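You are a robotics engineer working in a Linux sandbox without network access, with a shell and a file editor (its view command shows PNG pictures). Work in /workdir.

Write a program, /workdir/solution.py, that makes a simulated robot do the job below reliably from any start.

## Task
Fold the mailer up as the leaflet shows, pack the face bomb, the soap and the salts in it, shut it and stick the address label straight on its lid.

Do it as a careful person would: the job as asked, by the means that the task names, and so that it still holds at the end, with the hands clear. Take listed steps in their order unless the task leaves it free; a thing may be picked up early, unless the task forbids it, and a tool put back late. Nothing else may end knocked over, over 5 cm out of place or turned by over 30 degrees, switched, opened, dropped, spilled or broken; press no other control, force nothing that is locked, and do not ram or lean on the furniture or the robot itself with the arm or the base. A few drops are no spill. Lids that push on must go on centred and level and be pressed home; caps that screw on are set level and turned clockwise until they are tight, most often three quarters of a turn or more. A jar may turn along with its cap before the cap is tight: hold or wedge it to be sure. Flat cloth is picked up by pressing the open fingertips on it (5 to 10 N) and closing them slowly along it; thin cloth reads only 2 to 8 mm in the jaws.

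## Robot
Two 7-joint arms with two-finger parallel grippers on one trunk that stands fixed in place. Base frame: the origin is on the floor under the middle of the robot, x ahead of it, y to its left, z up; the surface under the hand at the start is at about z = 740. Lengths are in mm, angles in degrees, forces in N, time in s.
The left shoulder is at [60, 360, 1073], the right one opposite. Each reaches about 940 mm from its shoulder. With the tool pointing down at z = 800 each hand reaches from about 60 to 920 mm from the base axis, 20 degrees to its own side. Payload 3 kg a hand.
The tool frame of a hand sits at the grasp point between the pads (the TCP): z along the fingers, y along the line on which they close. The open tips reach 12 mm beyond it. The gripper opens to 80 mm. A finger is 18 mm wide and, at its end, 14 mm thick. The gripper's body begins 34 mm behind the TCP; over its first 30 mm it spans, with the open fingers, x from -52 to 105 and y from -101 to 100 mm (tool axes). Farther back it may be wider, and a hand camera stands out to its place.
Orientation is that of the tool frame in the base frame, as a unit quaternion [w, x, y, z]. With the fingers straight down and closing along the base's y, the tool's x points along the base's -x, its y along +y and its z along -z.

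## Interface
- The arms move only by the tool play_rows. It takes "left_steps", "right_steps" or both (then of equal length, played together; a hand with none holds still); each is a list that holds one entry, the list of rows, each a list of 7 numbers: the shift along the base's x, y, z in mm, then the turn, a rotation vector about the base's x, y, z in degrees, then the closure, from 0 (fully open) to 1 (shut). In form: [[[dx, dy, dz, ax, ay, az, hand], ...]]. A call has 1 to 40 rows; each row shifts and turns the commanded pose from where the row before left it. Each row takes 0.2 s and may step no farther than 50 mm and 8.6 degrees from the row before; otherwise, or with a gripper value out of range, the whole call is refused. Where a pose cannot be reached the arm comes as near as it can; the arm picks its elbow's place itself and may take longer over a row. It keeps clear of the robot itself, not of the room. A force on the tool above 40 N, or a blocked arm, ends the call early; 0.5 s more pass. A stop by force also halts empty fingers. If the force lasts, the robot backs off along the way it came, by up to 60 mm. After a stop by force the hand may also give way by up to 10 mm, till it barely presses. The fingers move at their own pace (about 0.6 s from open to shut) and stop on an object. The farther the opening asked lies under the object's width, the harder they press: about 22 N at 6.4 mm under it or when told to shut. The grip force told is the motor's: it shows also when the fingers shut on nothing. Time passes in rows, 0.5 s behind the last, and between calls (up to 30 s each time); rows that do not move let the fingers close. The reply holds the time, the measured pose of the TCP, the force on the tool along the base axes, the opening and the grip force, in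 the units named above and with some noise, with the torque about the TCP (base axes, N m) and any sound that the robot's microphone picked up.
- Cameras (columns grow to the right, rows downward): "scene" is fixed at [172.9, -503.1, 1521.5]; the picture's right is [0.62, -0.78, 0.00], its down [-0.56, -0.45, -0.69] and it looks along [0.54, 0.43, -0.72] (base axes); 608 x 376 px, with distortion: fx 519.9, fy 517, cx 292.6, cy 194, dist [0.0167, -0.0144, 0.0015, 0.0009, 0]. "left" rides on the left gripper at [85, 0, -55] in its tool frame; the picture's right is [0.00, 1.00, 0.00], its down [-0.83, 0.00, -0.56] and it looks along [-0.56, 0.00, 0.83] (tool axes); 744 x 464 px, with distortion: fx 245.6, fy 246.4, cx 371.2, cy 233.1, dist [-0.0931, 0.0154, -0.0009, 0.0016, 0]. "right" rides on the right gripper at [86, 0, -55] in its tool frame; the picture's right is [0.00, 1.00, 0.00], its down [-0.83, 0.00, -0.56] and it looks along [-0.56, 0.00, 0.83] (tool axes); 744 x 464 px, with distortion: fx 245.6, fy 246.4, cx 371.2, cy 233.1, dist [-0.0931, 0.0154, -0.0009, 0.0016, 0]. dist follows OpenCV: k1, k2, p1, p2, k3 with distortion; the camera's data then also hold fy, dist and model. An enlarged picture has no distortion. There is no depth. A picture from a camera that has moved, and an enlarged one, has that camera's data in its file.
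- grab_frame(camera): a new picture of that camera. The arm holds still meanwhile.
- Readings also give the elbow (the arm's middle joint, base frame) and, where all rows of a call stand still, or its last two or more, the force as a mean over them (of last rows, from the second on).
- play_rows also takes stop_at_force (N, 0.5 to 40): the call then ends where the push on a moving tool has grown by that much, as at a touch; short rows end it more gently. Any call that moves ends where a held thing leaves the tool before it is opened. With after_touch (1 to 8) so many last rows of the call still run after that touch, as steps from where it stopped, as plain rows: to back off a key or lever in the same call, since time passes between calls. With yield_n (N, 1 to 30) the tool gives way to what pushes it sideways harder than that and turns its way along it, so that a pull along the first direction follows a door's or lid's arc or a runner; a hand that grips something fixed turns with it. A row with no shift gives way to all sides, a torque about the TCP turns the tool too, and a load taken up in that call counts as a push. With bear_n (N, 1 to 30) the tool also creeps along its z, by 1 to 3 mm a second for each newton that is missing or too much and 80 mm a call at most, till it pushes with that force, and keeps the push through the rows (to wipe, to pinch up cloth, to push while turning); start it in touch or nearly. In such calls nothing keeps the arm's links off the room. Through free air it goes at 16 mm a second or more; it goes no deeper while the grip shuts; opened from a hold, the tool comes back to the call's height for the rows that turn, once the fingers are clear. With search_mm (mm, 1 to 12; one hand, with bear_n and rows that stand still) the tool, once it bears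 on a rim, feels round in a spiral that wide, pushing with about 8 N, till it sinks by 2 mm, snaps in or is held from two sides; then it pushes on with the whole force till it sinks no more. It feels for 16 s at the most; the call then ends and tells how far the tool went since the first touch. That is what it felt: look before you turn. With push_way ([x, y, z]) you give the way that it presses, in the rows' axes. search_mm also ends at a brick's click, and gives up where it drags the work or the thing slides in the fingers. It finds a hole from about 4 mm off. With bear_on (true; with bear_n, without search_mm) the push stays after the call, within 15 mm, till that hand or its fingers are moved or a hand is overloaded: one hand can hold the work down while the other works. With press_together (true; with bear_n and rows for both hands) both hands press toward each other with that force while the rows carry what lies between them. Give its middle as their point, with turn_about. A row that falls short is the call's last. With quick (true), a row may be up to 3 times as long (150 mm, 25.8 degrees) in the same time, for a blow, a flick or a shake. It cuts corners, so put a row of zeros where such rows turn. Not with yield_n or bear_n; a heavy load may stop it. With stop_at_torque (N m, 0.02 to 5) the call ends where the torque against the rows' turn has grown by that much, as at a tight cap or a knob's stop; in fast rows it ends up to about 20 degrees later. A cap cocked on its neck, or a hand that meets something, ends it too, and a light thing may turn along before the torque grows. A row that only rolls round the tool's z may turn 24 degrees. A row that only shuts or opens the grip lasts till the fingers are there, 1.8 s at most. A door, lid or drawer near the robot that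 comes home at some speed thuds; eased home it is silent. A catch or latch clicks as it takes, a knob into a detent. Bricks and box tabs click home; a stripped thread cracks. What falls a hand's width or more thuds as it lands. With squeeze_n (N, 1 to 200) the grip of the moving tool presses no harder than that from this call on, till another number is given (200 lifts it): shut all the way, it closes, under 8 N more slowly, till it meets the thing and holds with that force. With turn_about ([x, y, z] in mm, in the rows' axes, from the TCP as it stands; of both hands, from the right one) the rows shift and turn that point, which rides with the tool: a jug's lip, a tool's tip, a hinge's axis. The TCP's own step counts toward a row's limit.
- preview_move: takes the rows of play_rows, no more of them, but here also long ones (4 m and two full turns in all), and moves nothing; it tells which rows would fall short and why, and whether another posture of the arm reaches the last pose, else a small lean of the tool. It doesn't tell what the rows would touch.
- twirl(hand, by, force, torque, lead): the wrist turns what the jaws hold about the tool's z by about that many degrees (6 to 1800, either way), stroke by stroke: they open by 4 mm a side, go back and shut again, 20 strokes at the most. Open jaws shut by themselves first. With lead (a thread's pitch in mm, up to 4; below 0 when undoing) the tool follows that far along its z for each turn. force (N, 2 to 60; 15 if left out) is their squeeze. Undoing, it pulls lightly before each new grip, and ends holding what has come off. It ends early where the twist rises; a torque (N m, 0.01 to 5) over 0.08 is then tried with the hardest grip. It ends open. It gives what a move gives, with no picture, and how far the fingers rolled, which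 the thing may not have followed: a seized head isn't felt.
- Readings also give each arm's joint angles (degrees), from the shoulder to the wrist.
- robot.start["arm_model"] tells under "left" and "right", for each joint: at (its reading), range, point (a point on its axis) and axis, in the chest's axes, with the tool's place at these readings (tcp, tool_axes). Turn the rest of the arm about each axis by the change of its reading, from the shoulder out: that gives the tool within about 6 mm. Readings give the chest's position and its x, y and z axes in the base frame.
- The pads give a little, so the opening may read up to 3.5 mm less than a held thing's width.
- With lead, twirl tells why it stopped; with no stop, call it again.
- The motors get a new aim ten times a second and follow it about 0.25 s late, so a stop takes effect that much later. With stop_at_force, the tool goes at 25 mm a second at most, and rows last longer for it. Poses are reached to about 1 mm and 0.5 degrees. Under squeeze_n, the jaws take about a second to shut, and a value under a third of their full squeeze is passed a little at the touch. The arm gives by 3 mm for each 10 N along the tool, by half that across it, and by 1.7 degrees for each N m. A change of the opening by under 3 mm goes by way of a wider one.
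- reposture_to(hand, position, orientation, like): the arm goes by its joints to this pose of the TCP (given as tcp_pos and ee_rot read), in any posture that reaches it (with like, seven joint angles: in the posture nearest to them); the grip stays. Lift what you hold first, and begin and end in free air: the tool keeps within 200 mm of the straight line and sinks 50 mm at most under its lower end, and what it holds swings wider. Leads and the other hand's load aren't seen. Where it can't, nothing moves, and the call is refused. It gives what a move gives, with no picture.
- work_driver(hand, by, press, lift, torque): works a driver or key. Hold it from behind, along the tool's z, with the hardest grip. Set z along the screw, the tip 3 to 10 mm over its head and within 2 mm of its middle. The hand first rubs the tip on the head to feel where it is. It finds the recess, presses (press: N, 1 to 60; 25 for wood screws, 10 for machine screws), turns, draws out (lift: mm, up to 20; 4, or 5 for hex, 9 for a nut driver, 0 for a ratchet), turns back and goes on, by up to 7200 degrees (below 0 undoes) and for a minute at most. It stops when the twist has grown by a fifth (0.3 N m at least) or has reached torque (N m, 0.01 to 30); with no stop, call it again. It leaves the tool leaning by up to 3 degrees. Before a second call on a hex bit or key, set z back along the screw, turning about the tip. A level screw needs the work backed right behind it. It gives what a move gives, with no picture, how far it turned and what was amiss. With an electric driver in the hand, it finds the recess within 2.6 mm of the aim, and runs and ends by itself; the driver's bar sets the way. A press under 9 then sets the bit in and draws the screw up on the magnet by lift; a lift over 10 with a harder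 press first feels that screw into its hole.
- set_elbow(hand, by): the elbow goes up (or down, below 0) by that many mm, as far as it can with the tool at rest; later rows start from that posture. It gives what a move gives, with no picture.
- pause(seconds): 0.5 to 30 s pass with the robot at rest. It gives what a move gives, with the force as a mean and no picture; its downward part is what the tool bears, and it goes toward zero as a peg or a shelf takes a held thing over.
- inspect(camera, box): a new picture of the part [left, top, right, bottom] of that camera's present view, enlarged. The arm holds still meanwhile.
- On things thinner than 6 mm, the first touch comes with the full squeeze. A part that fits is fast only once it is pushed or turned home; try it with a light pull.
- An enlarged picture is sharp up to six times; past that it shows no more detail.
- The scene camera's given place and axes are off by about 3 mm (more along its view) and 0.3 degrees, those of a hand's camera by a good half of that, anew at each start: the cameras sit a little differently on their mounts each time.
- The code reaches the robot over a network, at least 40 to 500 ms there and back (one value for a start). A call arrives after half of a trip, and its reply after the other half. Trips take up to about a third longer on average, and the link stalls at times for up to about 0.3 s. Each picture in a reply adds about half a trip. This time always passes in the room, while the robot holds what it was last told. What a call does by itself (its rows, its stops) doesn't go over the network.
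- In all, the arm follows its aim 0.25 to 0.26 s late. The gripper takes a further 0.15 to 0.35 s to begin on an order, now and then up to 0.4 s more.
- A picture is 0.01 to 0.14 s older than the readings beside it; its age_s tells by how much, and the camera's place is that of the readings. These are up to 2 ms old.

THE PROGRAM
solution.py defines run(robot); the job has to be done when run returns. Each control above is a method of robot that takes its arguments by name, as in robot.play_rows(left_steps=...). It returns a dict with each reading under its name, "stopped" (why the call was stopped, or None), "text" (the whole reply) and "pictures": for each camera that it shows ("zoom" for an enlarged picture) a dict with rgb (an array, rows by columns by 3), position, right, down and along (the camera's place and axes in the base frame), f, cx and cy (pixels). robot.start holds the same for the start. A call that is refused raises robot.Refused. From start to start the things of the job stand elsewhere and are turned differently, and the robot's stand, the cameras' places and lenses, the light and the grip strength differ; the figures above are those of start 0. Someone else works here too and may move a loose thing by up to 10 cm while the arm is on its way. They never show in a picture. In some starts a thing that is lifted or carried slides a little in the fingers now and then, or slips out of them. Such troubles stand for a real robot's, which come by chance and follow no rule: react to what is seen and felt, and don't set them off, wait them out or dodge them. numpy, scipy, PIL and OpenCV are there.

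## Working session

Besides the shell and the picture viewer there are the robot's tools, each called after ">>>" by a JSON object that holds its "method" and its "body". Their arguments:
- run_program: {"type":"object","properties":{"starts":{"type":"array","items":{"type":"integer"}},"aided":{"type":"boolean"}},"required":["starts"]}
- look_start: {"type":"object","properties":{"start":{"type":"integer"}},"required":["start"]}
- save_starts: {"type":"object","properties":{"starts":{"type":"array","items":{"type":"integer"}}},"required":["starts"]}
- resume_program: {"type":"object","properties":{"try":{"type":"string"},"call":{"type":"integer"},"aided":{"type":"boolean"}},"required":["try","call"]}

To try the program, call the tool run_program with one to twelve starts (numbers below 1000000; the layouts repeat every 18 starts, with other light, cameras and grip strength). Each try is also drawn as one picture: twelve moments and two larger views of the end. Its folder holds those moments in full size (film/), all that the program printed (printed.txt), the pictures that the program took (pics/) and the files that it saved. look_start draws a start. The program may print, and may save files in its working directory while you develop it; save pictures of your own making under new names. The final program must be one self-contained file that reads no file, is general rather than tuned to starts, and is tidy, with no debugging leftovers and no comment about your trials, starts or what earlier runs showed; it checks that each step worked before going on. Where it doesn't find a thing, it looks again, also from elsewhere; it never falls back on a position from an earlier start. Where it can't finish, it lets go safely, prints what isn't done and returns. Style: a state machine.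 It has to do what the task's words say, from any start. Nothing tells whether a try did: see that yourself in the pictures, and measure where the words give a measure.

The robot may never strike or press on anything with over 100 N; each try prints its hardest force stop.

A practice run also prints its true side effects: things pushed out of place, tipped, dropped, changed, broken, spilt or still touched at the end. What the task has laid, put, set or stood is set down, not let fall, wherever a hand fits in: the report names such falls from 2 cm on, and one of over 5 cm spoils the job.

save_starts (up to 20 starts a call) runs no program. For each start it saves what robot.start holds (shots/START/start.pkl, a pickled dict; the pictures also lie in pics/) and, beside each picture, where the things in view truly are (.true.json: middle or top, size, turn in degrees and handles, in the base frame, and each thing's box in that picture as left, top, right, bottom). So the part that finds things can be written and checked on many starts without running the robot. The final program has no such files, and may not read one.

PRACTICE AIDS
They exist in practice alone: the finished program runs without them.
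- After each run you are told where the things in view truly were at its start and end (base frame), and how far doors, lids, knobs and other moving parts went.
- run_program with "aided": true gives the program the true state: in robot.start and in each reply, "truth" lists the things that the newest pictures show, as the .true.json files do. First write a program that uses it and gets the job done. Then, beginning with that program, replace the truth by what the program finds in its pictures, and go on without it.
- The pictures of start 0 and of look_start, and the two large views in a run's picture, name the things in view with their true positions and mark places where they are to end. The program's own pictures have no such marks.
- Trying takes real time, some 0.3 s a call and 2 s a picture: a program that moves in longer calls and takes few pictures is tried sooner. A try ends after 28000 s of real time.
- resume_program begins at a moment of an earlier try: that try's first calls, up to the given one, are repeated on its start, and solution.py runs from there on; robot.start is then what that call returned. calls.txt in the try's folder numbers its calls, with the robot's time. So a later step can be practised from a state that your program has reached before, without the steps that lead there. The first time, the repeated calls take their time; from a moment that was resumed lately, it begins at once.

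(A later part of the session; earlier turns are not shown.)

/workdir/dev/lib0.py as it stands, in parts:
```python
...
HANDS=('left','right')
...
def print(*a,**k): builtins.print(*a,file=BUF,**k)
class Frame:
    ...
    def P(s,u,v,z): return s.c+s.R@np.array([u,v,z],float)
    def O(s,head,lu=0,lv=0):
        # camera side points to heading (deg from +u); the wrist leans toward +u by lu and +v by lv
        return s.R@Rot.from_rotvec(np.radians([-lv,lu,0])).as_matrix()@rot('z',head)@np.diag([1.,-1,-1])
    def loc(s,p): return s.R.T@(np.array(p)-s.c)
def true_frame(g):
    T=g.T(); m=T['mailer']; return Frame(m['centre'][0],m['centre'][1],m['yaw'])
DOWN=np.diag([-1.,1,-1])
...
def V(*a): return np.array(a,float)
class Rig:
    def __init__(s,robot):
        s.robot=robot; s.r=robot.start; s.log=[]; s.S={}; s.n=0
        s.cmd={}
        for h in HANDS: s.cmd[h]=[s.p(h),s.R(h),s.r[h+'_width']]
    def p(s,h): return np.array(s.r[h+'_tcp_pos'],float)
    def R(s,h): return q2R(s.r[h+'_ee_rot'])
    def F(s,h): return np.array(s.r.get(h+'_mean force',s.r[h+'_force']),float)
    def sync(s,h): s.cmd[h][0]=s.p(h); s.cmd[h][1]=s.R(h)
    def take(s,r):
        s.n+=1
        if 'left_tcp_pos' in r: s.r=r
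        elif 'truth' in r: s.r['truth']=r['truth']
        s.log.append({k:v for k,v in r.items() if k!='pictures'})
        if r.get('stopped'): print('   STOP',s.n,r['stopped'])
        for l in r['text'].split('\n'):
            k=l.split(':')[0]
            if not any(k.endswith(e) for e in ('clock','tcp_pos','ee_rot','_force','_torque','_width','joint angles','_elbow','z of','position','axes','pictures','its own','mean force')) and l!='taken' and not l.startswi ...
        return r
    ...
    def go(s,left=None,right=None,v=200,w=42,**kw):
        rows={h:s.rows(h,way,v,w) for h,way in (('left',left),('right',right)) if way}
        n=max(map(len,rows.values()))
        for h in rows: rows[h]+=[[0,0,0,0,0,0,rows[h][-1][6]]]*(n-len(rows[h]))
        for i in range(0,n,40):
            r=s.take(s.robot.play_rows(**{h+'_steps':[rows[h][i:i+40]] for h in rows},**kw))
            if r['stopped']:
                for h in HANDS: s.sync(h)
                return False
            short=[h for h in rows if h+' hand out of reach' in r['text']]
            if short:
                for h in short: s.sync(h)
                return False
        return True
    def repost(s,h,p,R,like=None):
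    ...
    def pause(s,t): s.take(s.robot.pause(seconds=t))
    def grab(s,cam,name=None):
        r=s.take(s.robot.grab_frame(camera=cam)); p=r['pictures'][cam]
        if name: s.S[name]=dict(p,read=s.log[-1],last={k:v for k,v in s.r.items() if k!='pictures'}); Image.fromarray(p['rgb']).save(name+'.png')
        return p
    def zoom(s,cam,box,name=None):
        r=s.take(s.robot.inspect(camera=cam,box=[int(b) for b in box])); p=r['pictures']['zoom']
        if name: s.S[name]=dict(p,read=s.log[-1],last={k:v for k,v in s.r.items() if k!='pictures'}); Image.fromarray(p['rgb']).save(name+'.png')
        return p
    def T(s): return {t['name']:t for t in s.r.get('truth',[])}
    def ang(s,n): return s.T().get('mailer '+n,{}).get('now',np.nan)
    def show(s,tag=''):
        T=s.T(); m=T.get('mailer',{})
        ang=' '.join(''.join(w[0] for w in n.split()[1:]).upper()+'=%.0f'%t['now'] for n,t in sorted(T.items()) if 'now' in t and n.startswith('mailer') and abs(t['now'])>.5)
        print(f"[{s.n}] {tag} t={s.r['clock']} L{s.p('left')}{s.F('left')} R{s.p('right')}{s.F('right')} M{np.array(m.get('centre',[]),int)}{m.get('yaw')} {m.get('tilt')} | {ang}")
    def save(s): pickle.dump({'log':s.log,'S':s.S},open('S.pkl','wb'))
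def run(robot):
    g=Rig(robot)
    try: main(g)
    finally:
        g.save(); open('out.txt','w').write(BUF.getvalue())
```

```bash
cd /workdir/dev && python3 - <<'E'
s=open('lib0.py').read()
s=s.replace("""                for h in HANDS: s.sync(h)
                return False""","""                for h in HANDS: s.sync(h)
                if 'stop_at_force' not in kw and s.strict: raise Abort()
                return False""")
s=s.replace("""                for h in short: s.sync(h)
""","""                for h in short: s.sync(h)
                if s.strict: raise Abort()
""")
s=s.replace("class Rig:","class Abort(Exception): pass\nRESUME=None\nclass Rig:\n    strict=True")
s=s.replace("s.r[h+'_width']]\n","s.r[h+'_width']]\n        if RESUME:\n            s.n=RESUME['n']; s.cmd={h:[np.array(c[0]),np.array(c[1]),c[2]] for h,c in RESUME['cmd'].items()}\n")
s=s.replace("    try: main(g)\n","    try: main(g)\n    except Abort: g.show('ABORT')\n")
s=s.replace("'its own','mean force'","'its own','mean force','so far'")
s=s.replace("        s.log.append({k:v for k,v in r.items() if k!='pictures'})","        s.log.append({k:v for k,v in r.items() if k!='pictures'}); s.stamp()")
s=s.replace("    def sync(s,h): s.cmd[h][0]=s.p(h); s.cmd[h][1]=s.R(h)","""    def stamp(s):
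        if s.log: s.log[-1].update(n=s.n,cmd={h:[c[0].tolist(),c[1].tolist(),float(c[2])] for h,c in s.cmd.items()})
    def sync(s,h): s.cmd[h][0]=s.p(h); s.cmd[h][1]=s.R(h); s.stamp()""")
s=s.replace("""t={s.r['clock']} L{s.p('left')}{s.F('left')} R{s.p('right')}{s.F('right')} M{np.array(m.get('centre',[]),int)}{m.get('yaw')} {m.get('tilt')} | {ang}")""","""{s.r['clock']:.0f}s L{f(s.M.loc(s.p('left')))} F{f(s.F('left'))} R{f(s.M.loc(s.p('right')))} F{f(s.F('right'))} M{f(m.get('centre',[]),0)} {m.get('yaw',0):.0f} {m.get('tilt')}|{ang}")""")
s=s.replace("class Rig:\n","def f(a,d=1): return '('+','.join('%.*f'%(d,x) for x in a)+')'\nclass Rig:\n    M=Frame(0,0,0,0)\n")
s=s.replace("T=g.T(); m=T['mailer']; return Frame(m['centre'][0],m['centre'][1],m['yaw'])","T=g.T(); m=T['mailer']; g.M=Frame(m['centre'][0],m['centre'][1],m['yaw']); return g.M")
open('lib0.py','w').write(s)
E
cat > mk <<'E'
#!/usr/bin/env python3
"""mk a.py b.py [@run:call] -> solution.py"""
import sys,pickle,glob,os
os.chdir('/workdir/dev'); out=''
for a in sys.argv[1:]:
    if a[0]=='@':
        run,n=a[1:].split(':'); d=glob.glob(f'/workdir/runs/{int(run):03d}_*')[0]
        e=[e for e in pickle.load(open(d+'/S.pkl','rb'))['log'] if e['n']==int(n)][0]
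        out+='RESUME=%r\n'%{k:e[k] for k in('n','cmd','state') if k in e}; print(os.path.basename(d),n,e.get('clock'))
    else: out+=open(a).read()
open('../solution.py','w').write(out); compile(out,'solution.py','exec')
E
cat > e4.py <<'E'
W=(None,None,None,3)
def main(g):
    M=true_frame(g)
    R=M.O(90,0,25)
    g.go(right=[(M.P(0,-20,100),R,70),(M.P(0,-20,22),R,70)],left=[(M.P(30,-128,100),M.O(-90),0)]); g.show('above')
    g.grab('left')
    g.go(right=[(M.P(0,-20,7),)],v=20); g.show('press')
    L,w,c=M.O(-90),0,V(-8.7,0,12.2)
    off=L@c
    def at(a,out=0):
        t=np.radians(a); r=58-pre*np.interp(a,[40,60],[1,0])
        return (M.P(30,-54-r*np.cos(t)-1.5*np.sin(t)-out,z0+1.5+r*np.sin(t)-1.5*np.cos(t))-off,L,w)
    for pre,z0 in ((7,-1.5),(7,-1.5),(8,-1.5)):
        M=true_frame(g)
        g.go([(at(0,10)[0]+V(0,0,20),L,w),at(0,10)+(4,),at(0)+(4,),W]); g.show('in')
        g.go([at(x) for x in np.linspace(0,50,11)[1:]]+[W],v=30); g.show('a50')
        if g.ang('front wall')>20: break
    else: return
    g.go([at(50,40)]); g.show('free')
    M=true_frame(g)
    g.go(right=[(M.P(0,-20,22),R),(M.P(0,100,22),),(M.P(0,100,7),None,None,3)])
    L,w,c=M.O(-90,0,-10),0,V(-8.7,0,12.2); off=L@c
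    def at(a,out=0):
        t=np.radians(a); r=np.interp(a,[20,70],[56,48]); d=np.interp(a,[20,70],[10,0])
        return (M.P(25,-54-r*np.cos(t)-1.5*np.sin(t)-out,1.5+r*np.sin(t)-1.5*np.cos(t)-d)-off,L,w)
    g.go([at(20,15)]+[at(x,5) for x in range(20,90,10)],v=60); g.show()
    if g.ang('front wall')<40: return
    for top,hold in ((125,0),(125,0),(125,15),(145,0),(160,0),(175,0),(185,0)):
        g.go([at(x) for x in np.linspace(80,top,7)]+[W],v=60)
        if hold: g.pause(hold)
        g.show('top%d'%top)
        g.go([at(x) for x in np.linspace(top,70,7)]+[at(70,15),W],v=80); g.show('free')
    g.pause(10);g.show()
    for back in (60,30):
        off=L@V(8.7,0,12.2)
        g.go([(g.cmd['left'][0]+V(0,0,40),),(at(110)[0]+V(0,0,30),),at(110)]+[at(x,-3) for x in np.linspace(100,70,3)]+[(M.P(25,-54-45*np.cos(np.radians(back))+1.5,3+45*np.sin(np.radians(back)))-off,),W],v=80); g.show('back')
        g.go([at(110),W],v=80); g.show('free')
    g.zoom('scene',[230,130,400,250],'s')
E
./mk lib0.py e4.py
```

```text
(no output)
```

>>> {"method": "run_program", "body": {"starts": [12], "aided": true}}

```text
start 12: the program ran to its end; ended at 10 s after 4 calls; force stops 1, the hardest at 40 N; side effects: order box is still touched; picture: runs/015_start12/film.png
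truly, at the start (base frame, mm): mailer middle [636.0, -55.0, 741.0], turned -176.0 degrees; face bomb middle [535.0, 331.0, 756.0], turned 130.0 degrees; mailer inside top [636.0, -59.0, 743.0], turned -176.0 degrees; soap middle [547.0, 247.0, 754.0], turned -172.0 degrees; salts middle [560.0, 163.0, 755.0], turned -172.0 degrees; address label middle [655.0, -390.0, 815.0], turned -110.0 degrees; mailer right lid wing middle [539.0, -227.0, 741.0], turned to 0.0 degrees (shut 90.0, open 0.0); mailer right back ear middle [523.0, -144.0, 741.0], turned to 0.0 degrees (shut 90.0, open 0.0); mailer lid middle [647.0, -219.0, 741.0], turned to -0.0 degrees (shut 90.0, open 0.0); mailer tuck flap middle [652.0, -296.0, 741.0], turned to -0.0 degrees (shut 90.0, open 0.0); mailer back wall middle [641.0, -138.0, 741.0], turned to -0.0 degrees (shut 90.0, open 0.0); label feeder middle [695.0, -404.0, 777.0], turned -110.0 degrees; mailer right outer wall middle [508.0, -63.0, 741.0], turned to -0.0 degrees (shut 90.0, open 0.0); order pan middle [547.0, 247.0, 745.0], turned -172.0 degrees; mailer right wall top middle [476.0, -66.0, 741.0], turned to 0.0 degrees (shut 90.0, open 0.0); mailer right inner wall middle [444.0, -68.0, 741.0], turned to 0.0 degrees (shut 90.0, open 0.0)
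truly, at the end (base frame, mm): mailer middle [637.0, -57.0, 741.0], turned -176.0 degrees; face bomb middle [535.0, 331.0, 756.0], turned 130.0 degrees; mailer inside top [637.0, -61.0, 743.0], turned -176.0 degrees; soap middle [547.0, 247.0, 754.0], turned -172.0 degrees; salts middle [560.0, 163.0, 755.0], turned -172.0 degrees; mailer front wall middle [631.0, 26.0, 742.0], turned to 0.0 degrees (shut 90.0, open 0.0); mailer right front ear middle [513.0, 16.0, 742.0], turned to 0.0 degrees (shut 90.0, open 0.0); mailer back wall middle [643.0, -140.0, 741.0], turned to 0.0 degrees (shut 90.0, open 0.0); mailer left outer wall middle [764.0, -47.0, 742.0], turned to 0.0 degrees (shut 90.0, open 0.0); mailer right outer wall middle [510.0, -66.0, 742.0], turned to 0.0 degrees (shut 90.0, open 0.0); mailer left front ear middle [749.0, 34.0, 742.0], turned to 0.0 degrees (shut 90.0, open 0.0); mailer left back ear middle [761.0, -129.0, 742.0], turned to 0.0 degrees (shut 90.0, open 0.0); mailer right back ear middle [525.0, -147.0, 742.0], turned to 0.0 degrees (shut 90.0, open 0.0); mailer left wall top middle [796.0, -45.0, 742.0], turned to -0.0 degrees (shut 90.0, open 0.0); mailer right wall top middle [478.0, -68.0, 742.0], turned to -0.0 degrees (shut 90.0, open 0.0); order pan middle [547.0, 247.0, 745.0], turned -172.0 degrees
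truly, parts that move: mailer right lid wing turns from 90 (shut) to 0 (open) degrees: 0 at the start, 0 to 0 on the way, 0 at the end; mailer right back ear turns from 90 (shut) to 0 (open) degrees: 0 at the start, 0 to 0 on the way, 0 at the end; mailer lid turns from 90 (shut) to 0 (open) degrees: -0 at the start, -0 to -0 on the way, -0 at the end; mailer tuck flap turns from 90 (shut) to 0 (open) degrees: -0 at the start, -0 to -0 on the way, -0 at the end; mailer back wall turns from 90 (shut) to 0 (open) degrees: -0 at the start, -0 to -0 on the way, 0 at the end; mailer right outer wall turns from 90 (shut) to 0 (open) degrees: -0 at the start, -0 to -0 on the way, 0 at the end; mailer right wall top turns from 90 (shut) to 0 (open) degrees: 0 at the start, 0 to 0 on the way, -0 at the end; mailer right inner wall turns from 90 (shut) to 0 (open) degrees: 0 at the start, 0 to 0 on the way, 0 at the end
```

```bash
cd /workdir; ./last
```

```text
/workdir/runs/015_start12
[1] above 4s L(29.9,-128.9,101.3) F(0.8,0.9,-0.4) R(0.1,-21.5,22.6) F(0.1,1.0,-0.2) M(636,-55,741) -176 0|
[3] press 6s L(30.9,-128.7,102.0) F(-0.7,0.0,0.2) R(-0.6,-21.1,17.6) F(-6.1,-1.2,22.5) M(636,-55,741) -176 0|
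   STOP 4 stopped in row 11 (right hand): the force on the tool passed its limit at 40 N (the readings are from after the stop); the commanded pose is now the measured one
[4] ABORT 9s L(29.7,-120.5,12.4) F(-0.3,-0.2,0.5) R(-1.7,-20.6,18.0) F(0.2,-2.3,3.2) M(637,-57,741) -176 0|
```

```bash
cd /workdir/dev && sed -i 's/at(0)+(4,),W/at(0,7)+(1,),at(0)+(5,),W/; s/M.P(0,-20,7)/M.P(0,-20,8.5)/; s/M.P(0,100,7),None,None,3/M.P(0,100,10),None,None,4/' e4.py && ./mk lib0.py e4.py
```

```text
(no output)
```

>>> {"method": "run_program", "body": {"starts": [12], "aided": true}}

```text
start 12: the program ran to its end; ended at 9 s after 4 calls; force stops 1, the hardest at 40 N; side effects: order box is still touched; picture: runs/016_start12/film.png
truly, at the start (base frame, mm): mailer middle [636.0, -55.0, 741.0], turned -176.0 degrees; face bomb middle [535.0, 331.0, 756.0], turned 130.0 degrees; mailer inside top [636.0, -59.0, 743.0], turned -176.0 degrees; soap middle [547.0, 247.0, 754.0], turned -172.0 degrees; salts middle [560.0, 163.0, 755.0], turned -172.0 degrees; address label middle [655.0, -390.0, 815.0], turned -110.0 degrees; mailer right lid wing middle [539.0, -227.0, 741.0], turned to 0.0 degrees (shut 90.0, open 0.0); mailer right back ear middle [523.0, -144.0, 741.0], turned to 0.0 degrees (shut 90.0, open 0.0); mailer lid middle [647.0, -219.0, 741.0], turned to -0.0 degrees (shut 90.0, open 0.0); mailer tuck flap middle [652.0, -296.0, 741.0], turned to -0.0 degrees (shut 90.0, open 0.0); mailer back wall middle [641.0, -138.0, 741.0], turned to -0.0 degrees (shut 90.0, open 0.0); label feeder middle [695.0, -404.0, 777.0], turned -110.0 degrees; mailer right outer wall middle [508.0, -63.0, 741.0], turned to -0.0 degrees (shut 90.0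, open 0.0); order pan middle [547.0, 247.0, 745.0], turned -172.0 degrees; mailer right wall top middle [476.0, -66.0, 741.0], turned to 0.0 degrees (shut 90.0, open 0.0); mailer right inner wall middle [444.0, -68.0, 741.0], turned to 0.0 degrees (shut 90.0, open 0.0)
truly, at the end (base frame, mm): mailer middle [636.0, -55.0, 741.0], turned -176.0 degrees; face bomb middle [535.0, 331.0, 756.0], turned 130.0 degrees; mailer inside top [636.0, -59.0, 743.0], turned -176.0 degrees; soap middle [547.0, 247.0, 754.0], turned -172.0 degrees; salts middle [560.0, 163.0, 755.0], turned -172.0 degrees; mailer front wall middle [630.0, 28.0, 742.0], turned to 0.0 degrees (shut 90.0, open 0.0); mailer right front ear middle [512.0, 19.0, 742.0], turned to 0.0 degrees (shut 90.0, open 0.0); mailer back wall middle [642.0, -138.0, 741.0], turned to -0.0 degrees (shut 90.0, open 0.0); mailer left outer wall middle [763.0, -46.0, 742.0], turned to 0.0 degrees (shut 90.0, open 0.0); mailer right outer wall middle [509.0, -63.0, 742.0], turned to 0.0 degrees (shut 90.0, open 0.0); mailer left front ear middle [749.0, 35.0, 742.0], turned to 0.0 degrees (shut 90.0, open 0.0); mailer left back ear middle [760.0, -128.0, 742.0], turned to 0.0 degrees (shut 90.0, open 0.0); mailer right back ear middle [523.0, -144.0, 742.0], turned to 0.0 degrees (shut 90.0, open 0.0); mailer left wall top middle [795.0, -44.0, 742.0], turned to -0.0 degrees (shut 90.0, open 0.0); mailer right wall top middle [476.0, -66.0, 742.0], turned to -0.0 degrees (shut 90.0, open 0.0); order pan middle [547.0, 247.0, 745.0], turned -172.0 degrees
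truly, parts that move: mailer right lid wing turns from 90 (shut) to 0 (open) degrees: 0 at the start, 0 to 0 on the way, 0 at the end; mailer right back ear turns from 90 (shut) to 0 (open) degrees: 0 at the start, 0 to 0 on the way, 0 at the end; mailer lid turns from 90 (shut) to 0 (open) degrees: -0 at the start, -0 to -0 on the way, -0 at the end; mailer tuck flap turns from 90 (shut) to 0 (open) degrees: -0 at the start, -0 to -0 on the way, -0 at the end; mailer back wall turns from 90 (shut) to 0 (open) degrees: -0 at the start, -0 to -0 on the way, -0 at the end; mailer right outer wall turns from 90 (shut) to 0 (open) degrees: -0 at the start, -0 to -0 on the way, 0 at the end; mailer right wall top turns from 90 (shut) to 0 (open) degrees: 0 at the start, 0 to 0 on the way, -0 at the end; mailer right inner wall turns from 90 (shut) to 0 (open) degrees: 0 at the start, 0 to 0 on the way, 0 at the end
```

```bash
cd /workdir; ./last
```

```text
/workdir/runs/016_start12
[1] above 4s L(29.8,-129.4,101.2) F(0.8,0.9,-0.4) R(0.1,-21.5,22.4) F(0.1,1.0,-0.1) M(636,-55,741) -176 0|
[3] press 6s L(30.4,-129.3,101.6) F(-0.8,-0.7,1.2) R(0.0,-21.4,17.4) F(-5.5,0.3,18.5) M(636,-55,741) -176 0|
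   STOP 4 stopped in row 8 (left hand): the force on the tool passed its limit at 40 N (the readings are from after the stop); the commanded pose is now the measured one
[4] ABORT 9s L(29.4,-123.2,12.2) F(-0.7,0.1,0.9) R(-0.2,-21.0,17.8) F(0.5,-0.3,2.0) M(636,-55,741) -176 0|
```

```bash
cd /workdir && ls && ls dev && cat dev/lib0.py && cat dev/mk && cat last
```

```text
dev
last
mont.py
pics
runs
shots
solution.py
start0
e1.py
e2.py
e3.py
e4.py
lib0.py
mk
import numpy as np, json, pickle, cv2
from PIL import Image
from scipy.spatial.transform import Rotation as Rot
np.set_printoptions(precision=1,suppress=True,linewidth=170)
HANDS=('left','right')
import io,builtins
BUF=io.StringIO()
def print(*a,**k): builtins.print(*a,file=BUF,**k)
class Frame:
    def __init__(s,x,y,yaw,z=740.):
        s.c=np.array([x,y,z],float); s.yaw=yaw; s.R=Rot.from_euler('z',yaw,degrees=True).as_matrix()
    def P(s,u,v,z): return s.c+s.R@np.array([u,v,z],float)
    def O(s,head,lu=0,lv=0):
        # camera side points to heading (deg from +u); the wrist leans toward +u by lu and +v by lv
        return s.R@Rot.from_rotvec(np.radians([-lv,lu,0])).as_matrix()@rot('z',head)@np.diag([1.,-1,-1])
    def loc(s,p): return s.R.T@(np.array(p)-s.c)
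def true_frame(g):
    T=g.T(); m=T['mailer']; g.M=Frame(m['centre'][0],m['centre'][1],m['yaw']); return g.M
DOWN=np.diag([-1.,1,-1])
def rot(ax,deg):
    a={'x':(1,0,0),'y':(0,1,0),'z':(0,0,1)}[ax] if isinstance(ax,str) else ax
    a=np.array(a,float); return Rot.from_rotvec(a/np.linalg.norm(a)*np.radians(deg)).as_matrix()
def q2R(q): return Rot.from_quat([q[1],q[2],q[3],q[0]]).as_matrix()
def R2q(R):
    q=Rot.from_matrix(R).as_quat(); return [float(q[3]),float(q[0]),float(q[1]),float(q[2])]
def V(*a): return np.array(a,float)
class Abort(Exception): pass
RESUME=None
def f(a,d=1): return '('+','.join('%.*f'%(d,x) for x in a)+')'
class Rig:
    M=Frame(0,0,0,0)
    strict=True
    def __init__(s,robot):
        s.robot=robot; s.r=robot.start; s.log=[]; s.S={}; s.n=0
        s.cmd={}
        for h in HANDS: s.cmd[h]=[s.p(h),s.R(h),s.r[h+'_width']]
        if RESUME:
            s.n=RESUME['n']; s.cmd={h:[np.array(c[0]),np.array(c[1]),c[2]] for h,c in RESUME['cmd'].items()}
    def p(s,h): return np.array(s.r[h+'_tcp_pos'],float)
    def R(s,h): return q2R(s.r[h+'_ee_rot'])
    def F(s,h): return np.array(s.r.get(h+'_mean force',s.r[h+'_force']),float)
    def stamp(s):
        if s.log: s.log[-1].update(n=s.n,cmd={h:[c[0].tolist(),c[1].tolist(),float(c[2])] for h,c in s.cmd.items()})
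    def sync(s,h): s.cmd[h][0]=s.p(h); s.cmd[h][1]=s.R(h); s.stamp()
    def take(s,r):
        s.n+=1
        if 'left_tcp_pos' in r: s.r=r
        elif 'truth' in r: s.r['truth']=r['truth']
        s.log.append({k:v for k,v in r.items() if k!='pictures'}); s.stamp()
        if r.get('stopped'): print('   STOP',s.n,r['stopped'])
        for l in r['text'].split('\n'):
            k=l.split(':')[0]
            if not any(k.endswith(e) for e in ('clock','tcp_pos','ee_rot','_force','_torque','_width','joint angles','_elbow','z of','position','axes','pictures','its own','mean force','so far')) and l!='taken' and not l.startswith('stopped'): print('   >',s.n,l[:200])
        return r
    def rows(s,h,way,v,w):
        p,R,g=s.cmd[h]; out=[]
        for t in way:
            p2=p if t[0] is None else np.array(t[0],float); R2=R if len(t)<2 or t[1] is None else t[1]; g2=g if len(t)<3 or t[2] is None else t[2]
            rv=np.degrees(Rot.from_matrix(R2@R.T).as_rotvec())
            n=t[3] if len(t)>3 else max(1,int(np.ceil(max(np.linalg.norm(p2-p)/(v*.2),np.linalg.norm(rv)/(w*.2)))))
            for i in range(n): out.append([*map(float,(p2-p)/n),*map(float,rv/n),float(np.clip(1-g2/80,0,1))])
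            p,R,g=p2,R2,g2
        s.cmd[h]=[p,R,g]; return out
    def go(s,left=None,right=None,v=200,w=42,**kw):
        rows={h:s.rows(h,way,v,w) for h,way in (('left',left),('right',right)) if way}
        n=max(map(len,rows.values()))
        for h in rows: rows[h]+=[[0,0,0,0,0,0,rows[h][-1][6]]]*(n-len(rows[h]))
        for i in range(0,n,40):
            r=s.take(s.robot.play_rows(**{h+'_steps':[rows[h][i:i+40]] for h in rows},**kw))
            if r['stopped']:
                for h in HANDS: s.sync(h)
                if 'stop_at_force' not in kw and s.strict: raise Abort()
                return False
            short=[h for h in rows if h+' hand out of reach' in r['text']]
            if short:
                for h in short: s.sync(h)
                if s.strict: raise Abort()
                return False
        return True
    def repost(s,h,p,R,like=None):
        kw={} if like is None else {'like':list(map(float,like))}
        s.take(s.robot.reposture_to(hand=h,position=list(map(float,p)),orientation=R2q(R),**kw)); s.sync(h)
    def pause(s,t): s.take(s.robot.pause(seconds=t))
    def grab(s,cam,name=None):
        r=s.take(s.robot.grab_frame(camera=cam)); p=r['pictures'][cam]
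        if name: s.S[name]=dict(p,read=s.log[-1],last={k:v for k,v in s.r.items() if k!='pictures'}); Image.fromarray(p['rgb']).save(name+'.png')
        return p
    def zoom(s,cam,box,name=None):
        r=s.take(s.robot.inspect(camera=cam,box=[int(b) for b in box])); p=r['pictures']['zoom']
        if name: s.S[name]=dict(p,read=s.log[-1],last={k:v for k,v in s.r.items() if k!='pictures'}); Image.fromarray(p['rgb']).save(name+'.png')
        return p
    def T(s): return {t['name']:t for t in s.r.get('truth',[])}
    def ang(s,n): return s.T().get('mailer '+n,{}).get('now',np.nan)
    def show(s,tag=''):
        T=s.T(); m=T.get('mailer',{})
        ang=' '.join(''.join(w[0] for w in n.split()[1:]).upper()+'=%.0f'%t['now'] for n,t in sorted(T.items()) if 'now' in t and n.startswith('mailer') and abs(t['now'])>.5)
        print(f"[{s.n}] {tag} {s.r['clock']:.0f}s L{f(s.M.loc(s.p('left')))} F{f(s.F('left'))} R{f(s.M.loc(s.p('right')))} F{f(s.F('right'))} M{f(m.get('centre',[]),0)} {m.get('yaw',0):.0f} {m.get('tilt')}|{ang}")
    def save(s): pickle.dump({'log':s.log,'S':s.S},open('S.pkl','wb'))
def run(robot):
    g=Rig(robot)
    try: main(g)
    except Abort: g.show('ABORT')
    finally:
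        g.save(); open('out.txt','w').write(BUF.getvalue())
#!/usr/bin/env python3
"""mk a.py b.py [@run:call] -> solution.py"""
import sys,pickle,glob,os
os.chdir('/workdir/dev'); out=''
for a in sys.argv[1:]:
    if a[0]=='@':
        run,n=a[1:].split(':'); d=glob.glob(f'/workdir/runs/{int(run):03d}_*')[0]
        e=[e for e in pickle.load(open(d+'/S.pkl','rb'))['log'] if e['n']==int(n)][0]
        out+='RESUME=%r\n'%{k:e[k] for k in('n','cmd','state') if k in e}; print(os.path.basename(d),n,e.get('clock'))
    else: out+=open(a).read()
open('../solution.py','w').write(out); compile(out,'solution.py','exec')
#!/bin/bash
# last [cols scale names...]: print the newest run's output and build a montage of its pictures
d=$(ls -d /workdir/runs/* | sort -V | tail -1); echo $d; grep -v '^\.\.\.\.' <(cat $d/out.txt $d/printed.txt 2>/dev/null) | cut -c1-260 | tail -${N:-80}
if [ $# -gt 2 ]; then c=$1; s=$2; shift; shift; cd $d; python3 /workdir/mont.py /workdir/pics/m.png $c $s $(for n in "$@"; do ls $n.png; done); fi
```

```bash
cd /workdir && cat dev/e4.py && ls runs && ls shots/2 shots/2/pics && cat shots/2/pics/*scene*.true.json | head -c 6000
```

```text
W=(None,None,None,3)
def main(g):
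    M=true_frame(g)
    R=M.O(90,0,25)
    g.go(right=[(M.P(0,-20,100),R,70),(M.P(0,-20,22),R,70)],left=[(M.P(30,-128,100),M.O(-90),0)]); g.show('above')
    g.grab('left')
    g.go(right=[(M.P(0,-20,8.5),)],v=20); g.show('press')
    L,w,c=M.O(-90),0,V(-8.7,0,12.2)
    off=L@c
    def at(a,out=0):
        t=np.radians(a); r=58-pre*np.interp(a,[40,60],[1,0])
        return (M.P(30,-54-r*np.cos(t)-1.5*np.sin(t)-out,z0+1.5+r*np.sin(t)-1.5*np.cos(t))-off,L,w)
    for pre,z0 in ((7,-1.5),(7,-1.5),(8,-1.5)):
        M=true_frame(g)
        g.go([(at(0,10)[0]+V(0,0,20),L,w),at(0,10)+(4,),at(0,7)+(1,),at(0)+(5,),W]); g.show('in')
        g.go([at(x) for x in np.linspace(0,50,11)[1:]]+[W],v=30); g.show('a50')
        if g.ang('front wall')>20: break
    else: return
    g.go([at(50,40)]); g.show('free')
    M=true_frame(g)
    g.go(right=[(M.P(0,-20,22),R),(M.P(0,100,22),),(M.P(0,100,10),None,None,4)])
    L,w,c=M.O(-90,0,-10),0,V(-8.7,0,12.2); off=L@c
    def at(a,out=0):
        t=np.radians(a); r=np.interp(a,[20,70],[56,48]); d=np.interp(a,[20,70],[10,0])
        return (M.P(25,-54-r*np.cos(t)-1.5*np.sin(t)-out,1.5+r*np.sin(t)-1.5*np.cos(t)-d)-off,L,w)
    g.go([at(20,15)]+[at(x,5) for x in range(20,90,10)],v=60); g.show()
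    if g.ang('front wall')<40: return
    for top,hold in ((125,0),(125,0),(125,15),(145,0),(160,0),(175,0),(185,0)):
        g.go([at(x) for x in np.linspace(80,top,7)]+[W],v=60)
        if hold: g.pause(hold)
        g.show('top%d'%top)
        g.go([at(x) for x in np.linspace(top,70,7)]+[at(70,15),W],v=80); g.show('free')
    g.pause(10);g.show()
    for back in (60,30):
        off=L@V(8.7,0,12.2)
        g.go([(g.cmd['left'][0]+V(0,0,40),),(at(110)[0]+V(0,0,30),),at(110)]+[at(x,-3) for x in np.linspace(100,70,3)]+[(M.P(25,-54-45*np.cos(np.radians(back))+1.5,3+45*np.sin(np.radians(back)))-off,),W],v=80); g.show('back')
        g.go([at(110),W],v=80); g.show('free')
    g.zoom('scene',[230,130,400,250],'s')
002_start1
003_start1
004_start0
005_start0
006_start2
007_start2
008_start2
009_start12
010_start12
011_start12
012_start12
013_start0
014_start12
015_start12
016_start12
shots/2:
pics
start.pkl

shots/2/pics:
000_left.json
000_left.png
000_left.true.json
000_right.json
000_right.png
000_right.true.json
000_scene.json
000_scene.png
000_scene.true.json
{"time_s": 0.0, "things": [{"name": "mailer", "centre": [587.0, -70.0, 741.0], "size": [196.0, 108.0, 3.0], "yaw": -89.0, "tilt": 0, "foot_top_z": [740.0, 743.0], "box": [288, 204, 364, 256]}, {"name": "face bomb", "centre": [751.0, 298.0, 756.0], "size": [46.0, 46.0, 23.0], "yaw": 121.0, "tilt": 0, "foot_top_z": [744.0, 767.0], "box": [164, 271, 186, 290]}, {"name": "mailer inside", "top": [591.0, -70.0, 743.0], "size": [152.0, 81.0], "yaw": -89.0}, {"name": "soap", "centre": [749.0, 213.0, 754.0], "size": [44.0, 44.0, 20.0], "yaw": 179.0, "tilt": 0, "foot_top_z": [744.0, 764.0], "box": [192, 251, 213, 269]}, {"name": "salts", "centre": [747.0, 128.0, 755.0], "size": [40.0, 60.0, 22.0], "yaw": 179.0, "tilt": 0, "foot_top_z":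 [744.0, 766.0], "box": [213, 229, 242, 254]}, {"name": "address label", "centre": [622.0, -423.0, 815.0], "size": [60.0, 80.0, 0.0], "yaw": -57.0, "tilt": 0, "foot_top_z": [814.0, 816.0], "box": [367, 142, 396, 153]}, {"name": "label feeder", "centre": [658.0, -400.0, 777.0], "size": [120.0, 118.0, 75.0], "yaw": -57.0, "tilt": 0, "foot_top_z": [740.0, 815.0], "box": [345, 138, 389, 178]}, {"name": "mailer right inner wall", "centre": [592.0, -262.0, 741.0], "handles": [[593.0, -283.0, 741.0]], "moves": "turns", "axis": [-1.0, -0.03, 0.0], "pivot": [591.0, -234.0, 741.0], "now": 0.0, "shut_open": [90.0, 0.0], "box": [341, 185, 382, 205]}, {"name": "mailer right wall top", "centre": [591.0, -230.0, 741.0], "moves": "turns", "axis": [-1.0, -0.03, 0.0], "pivot": [591.0, -227.0, 741.0], "now": 0.0, "shut_open": [90.0, 0.0], "box": [339, 194, 374, 206]}, {"name": "mailer right outer wall", "centre": [590.0, -198.0, 741.0], "moves": "turns", "axis": [-1.0, -0.03, 0.0], "pivot": [590.0, -169.0, 741.0], "now": -0.0, "shut_open": [90.0, 0.0], "box": [328, 194, 374, 217]}, {"name": "mailer left inner wall", "centre": [582.0, 121.0, 741.0], "handles": [[582.0, 142.0, 741.0]], "moves": "turns", "axis": [1.0, 0.03, 0.0], "pivot": [583.0, 93.0, 741.0], "now": 0.0, "shut_open": [90.0, 0.0], "box": [259, 255, 309, 285]}, {"name": "mailer right front ear", "centre": [509.0, -191.0, 741.0], "handles": [[513.0, -209.0, 741.0]], "moves": "turns", "axis": [-1.0, -0.03, 0.0], "pivot": [506.0, -168.0, 741.0], "now": -0.0, "shut_open": [90.0, 0.0], "box": [364, 209, 385, 225]}, {"name": "mailer left wall top", "centre": [583.0, 89.0, 741.0], "moves": "turns", "axis": [1.0, 0.03, 0.0], "pivot": [583.0, 86.0, 741.0], "now": 0.0, "shut_open": [90.0, 0.0], "box": [273, 254, 310, 271]}, {"name": "mailer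 right back ear", "centre": [672.0, -187.0, 741.0], "handles": [[668.0, -205.0, 741.0]], "moves": "turns", "axis": [-1.0, -0.03, 0.0], "pivot": [673.0, -163.0, 741.0], "now": 0.0, "shut_open": [90.0, 0.0], "box": [311, 192, 335, 204]}, {"name": "mailer left outer wall", "centre": [584.0, 57.0, 741.0], "moves": "turns", "axis": [1.0, 0.03, 0.0], "pivot": [585.0, 28.0, 741.0], "now": -0.0, "shut_open": [90.0, 0.0], "box": [273, 240, 325, 271]}, {"name": "mailer left front ear", "centre": [502.0, 46.0, 741.0], "handles": [[506.0, 64.0, 741.0]], "moves": "turns", "axis": [1.0, 0.03, 0.0], "pivot": [501.0, 22.0, 741.0], "now": -0.0, "shut_open": [90.0, 0.0], "box": [316, 256, 346, 275]}]}
```

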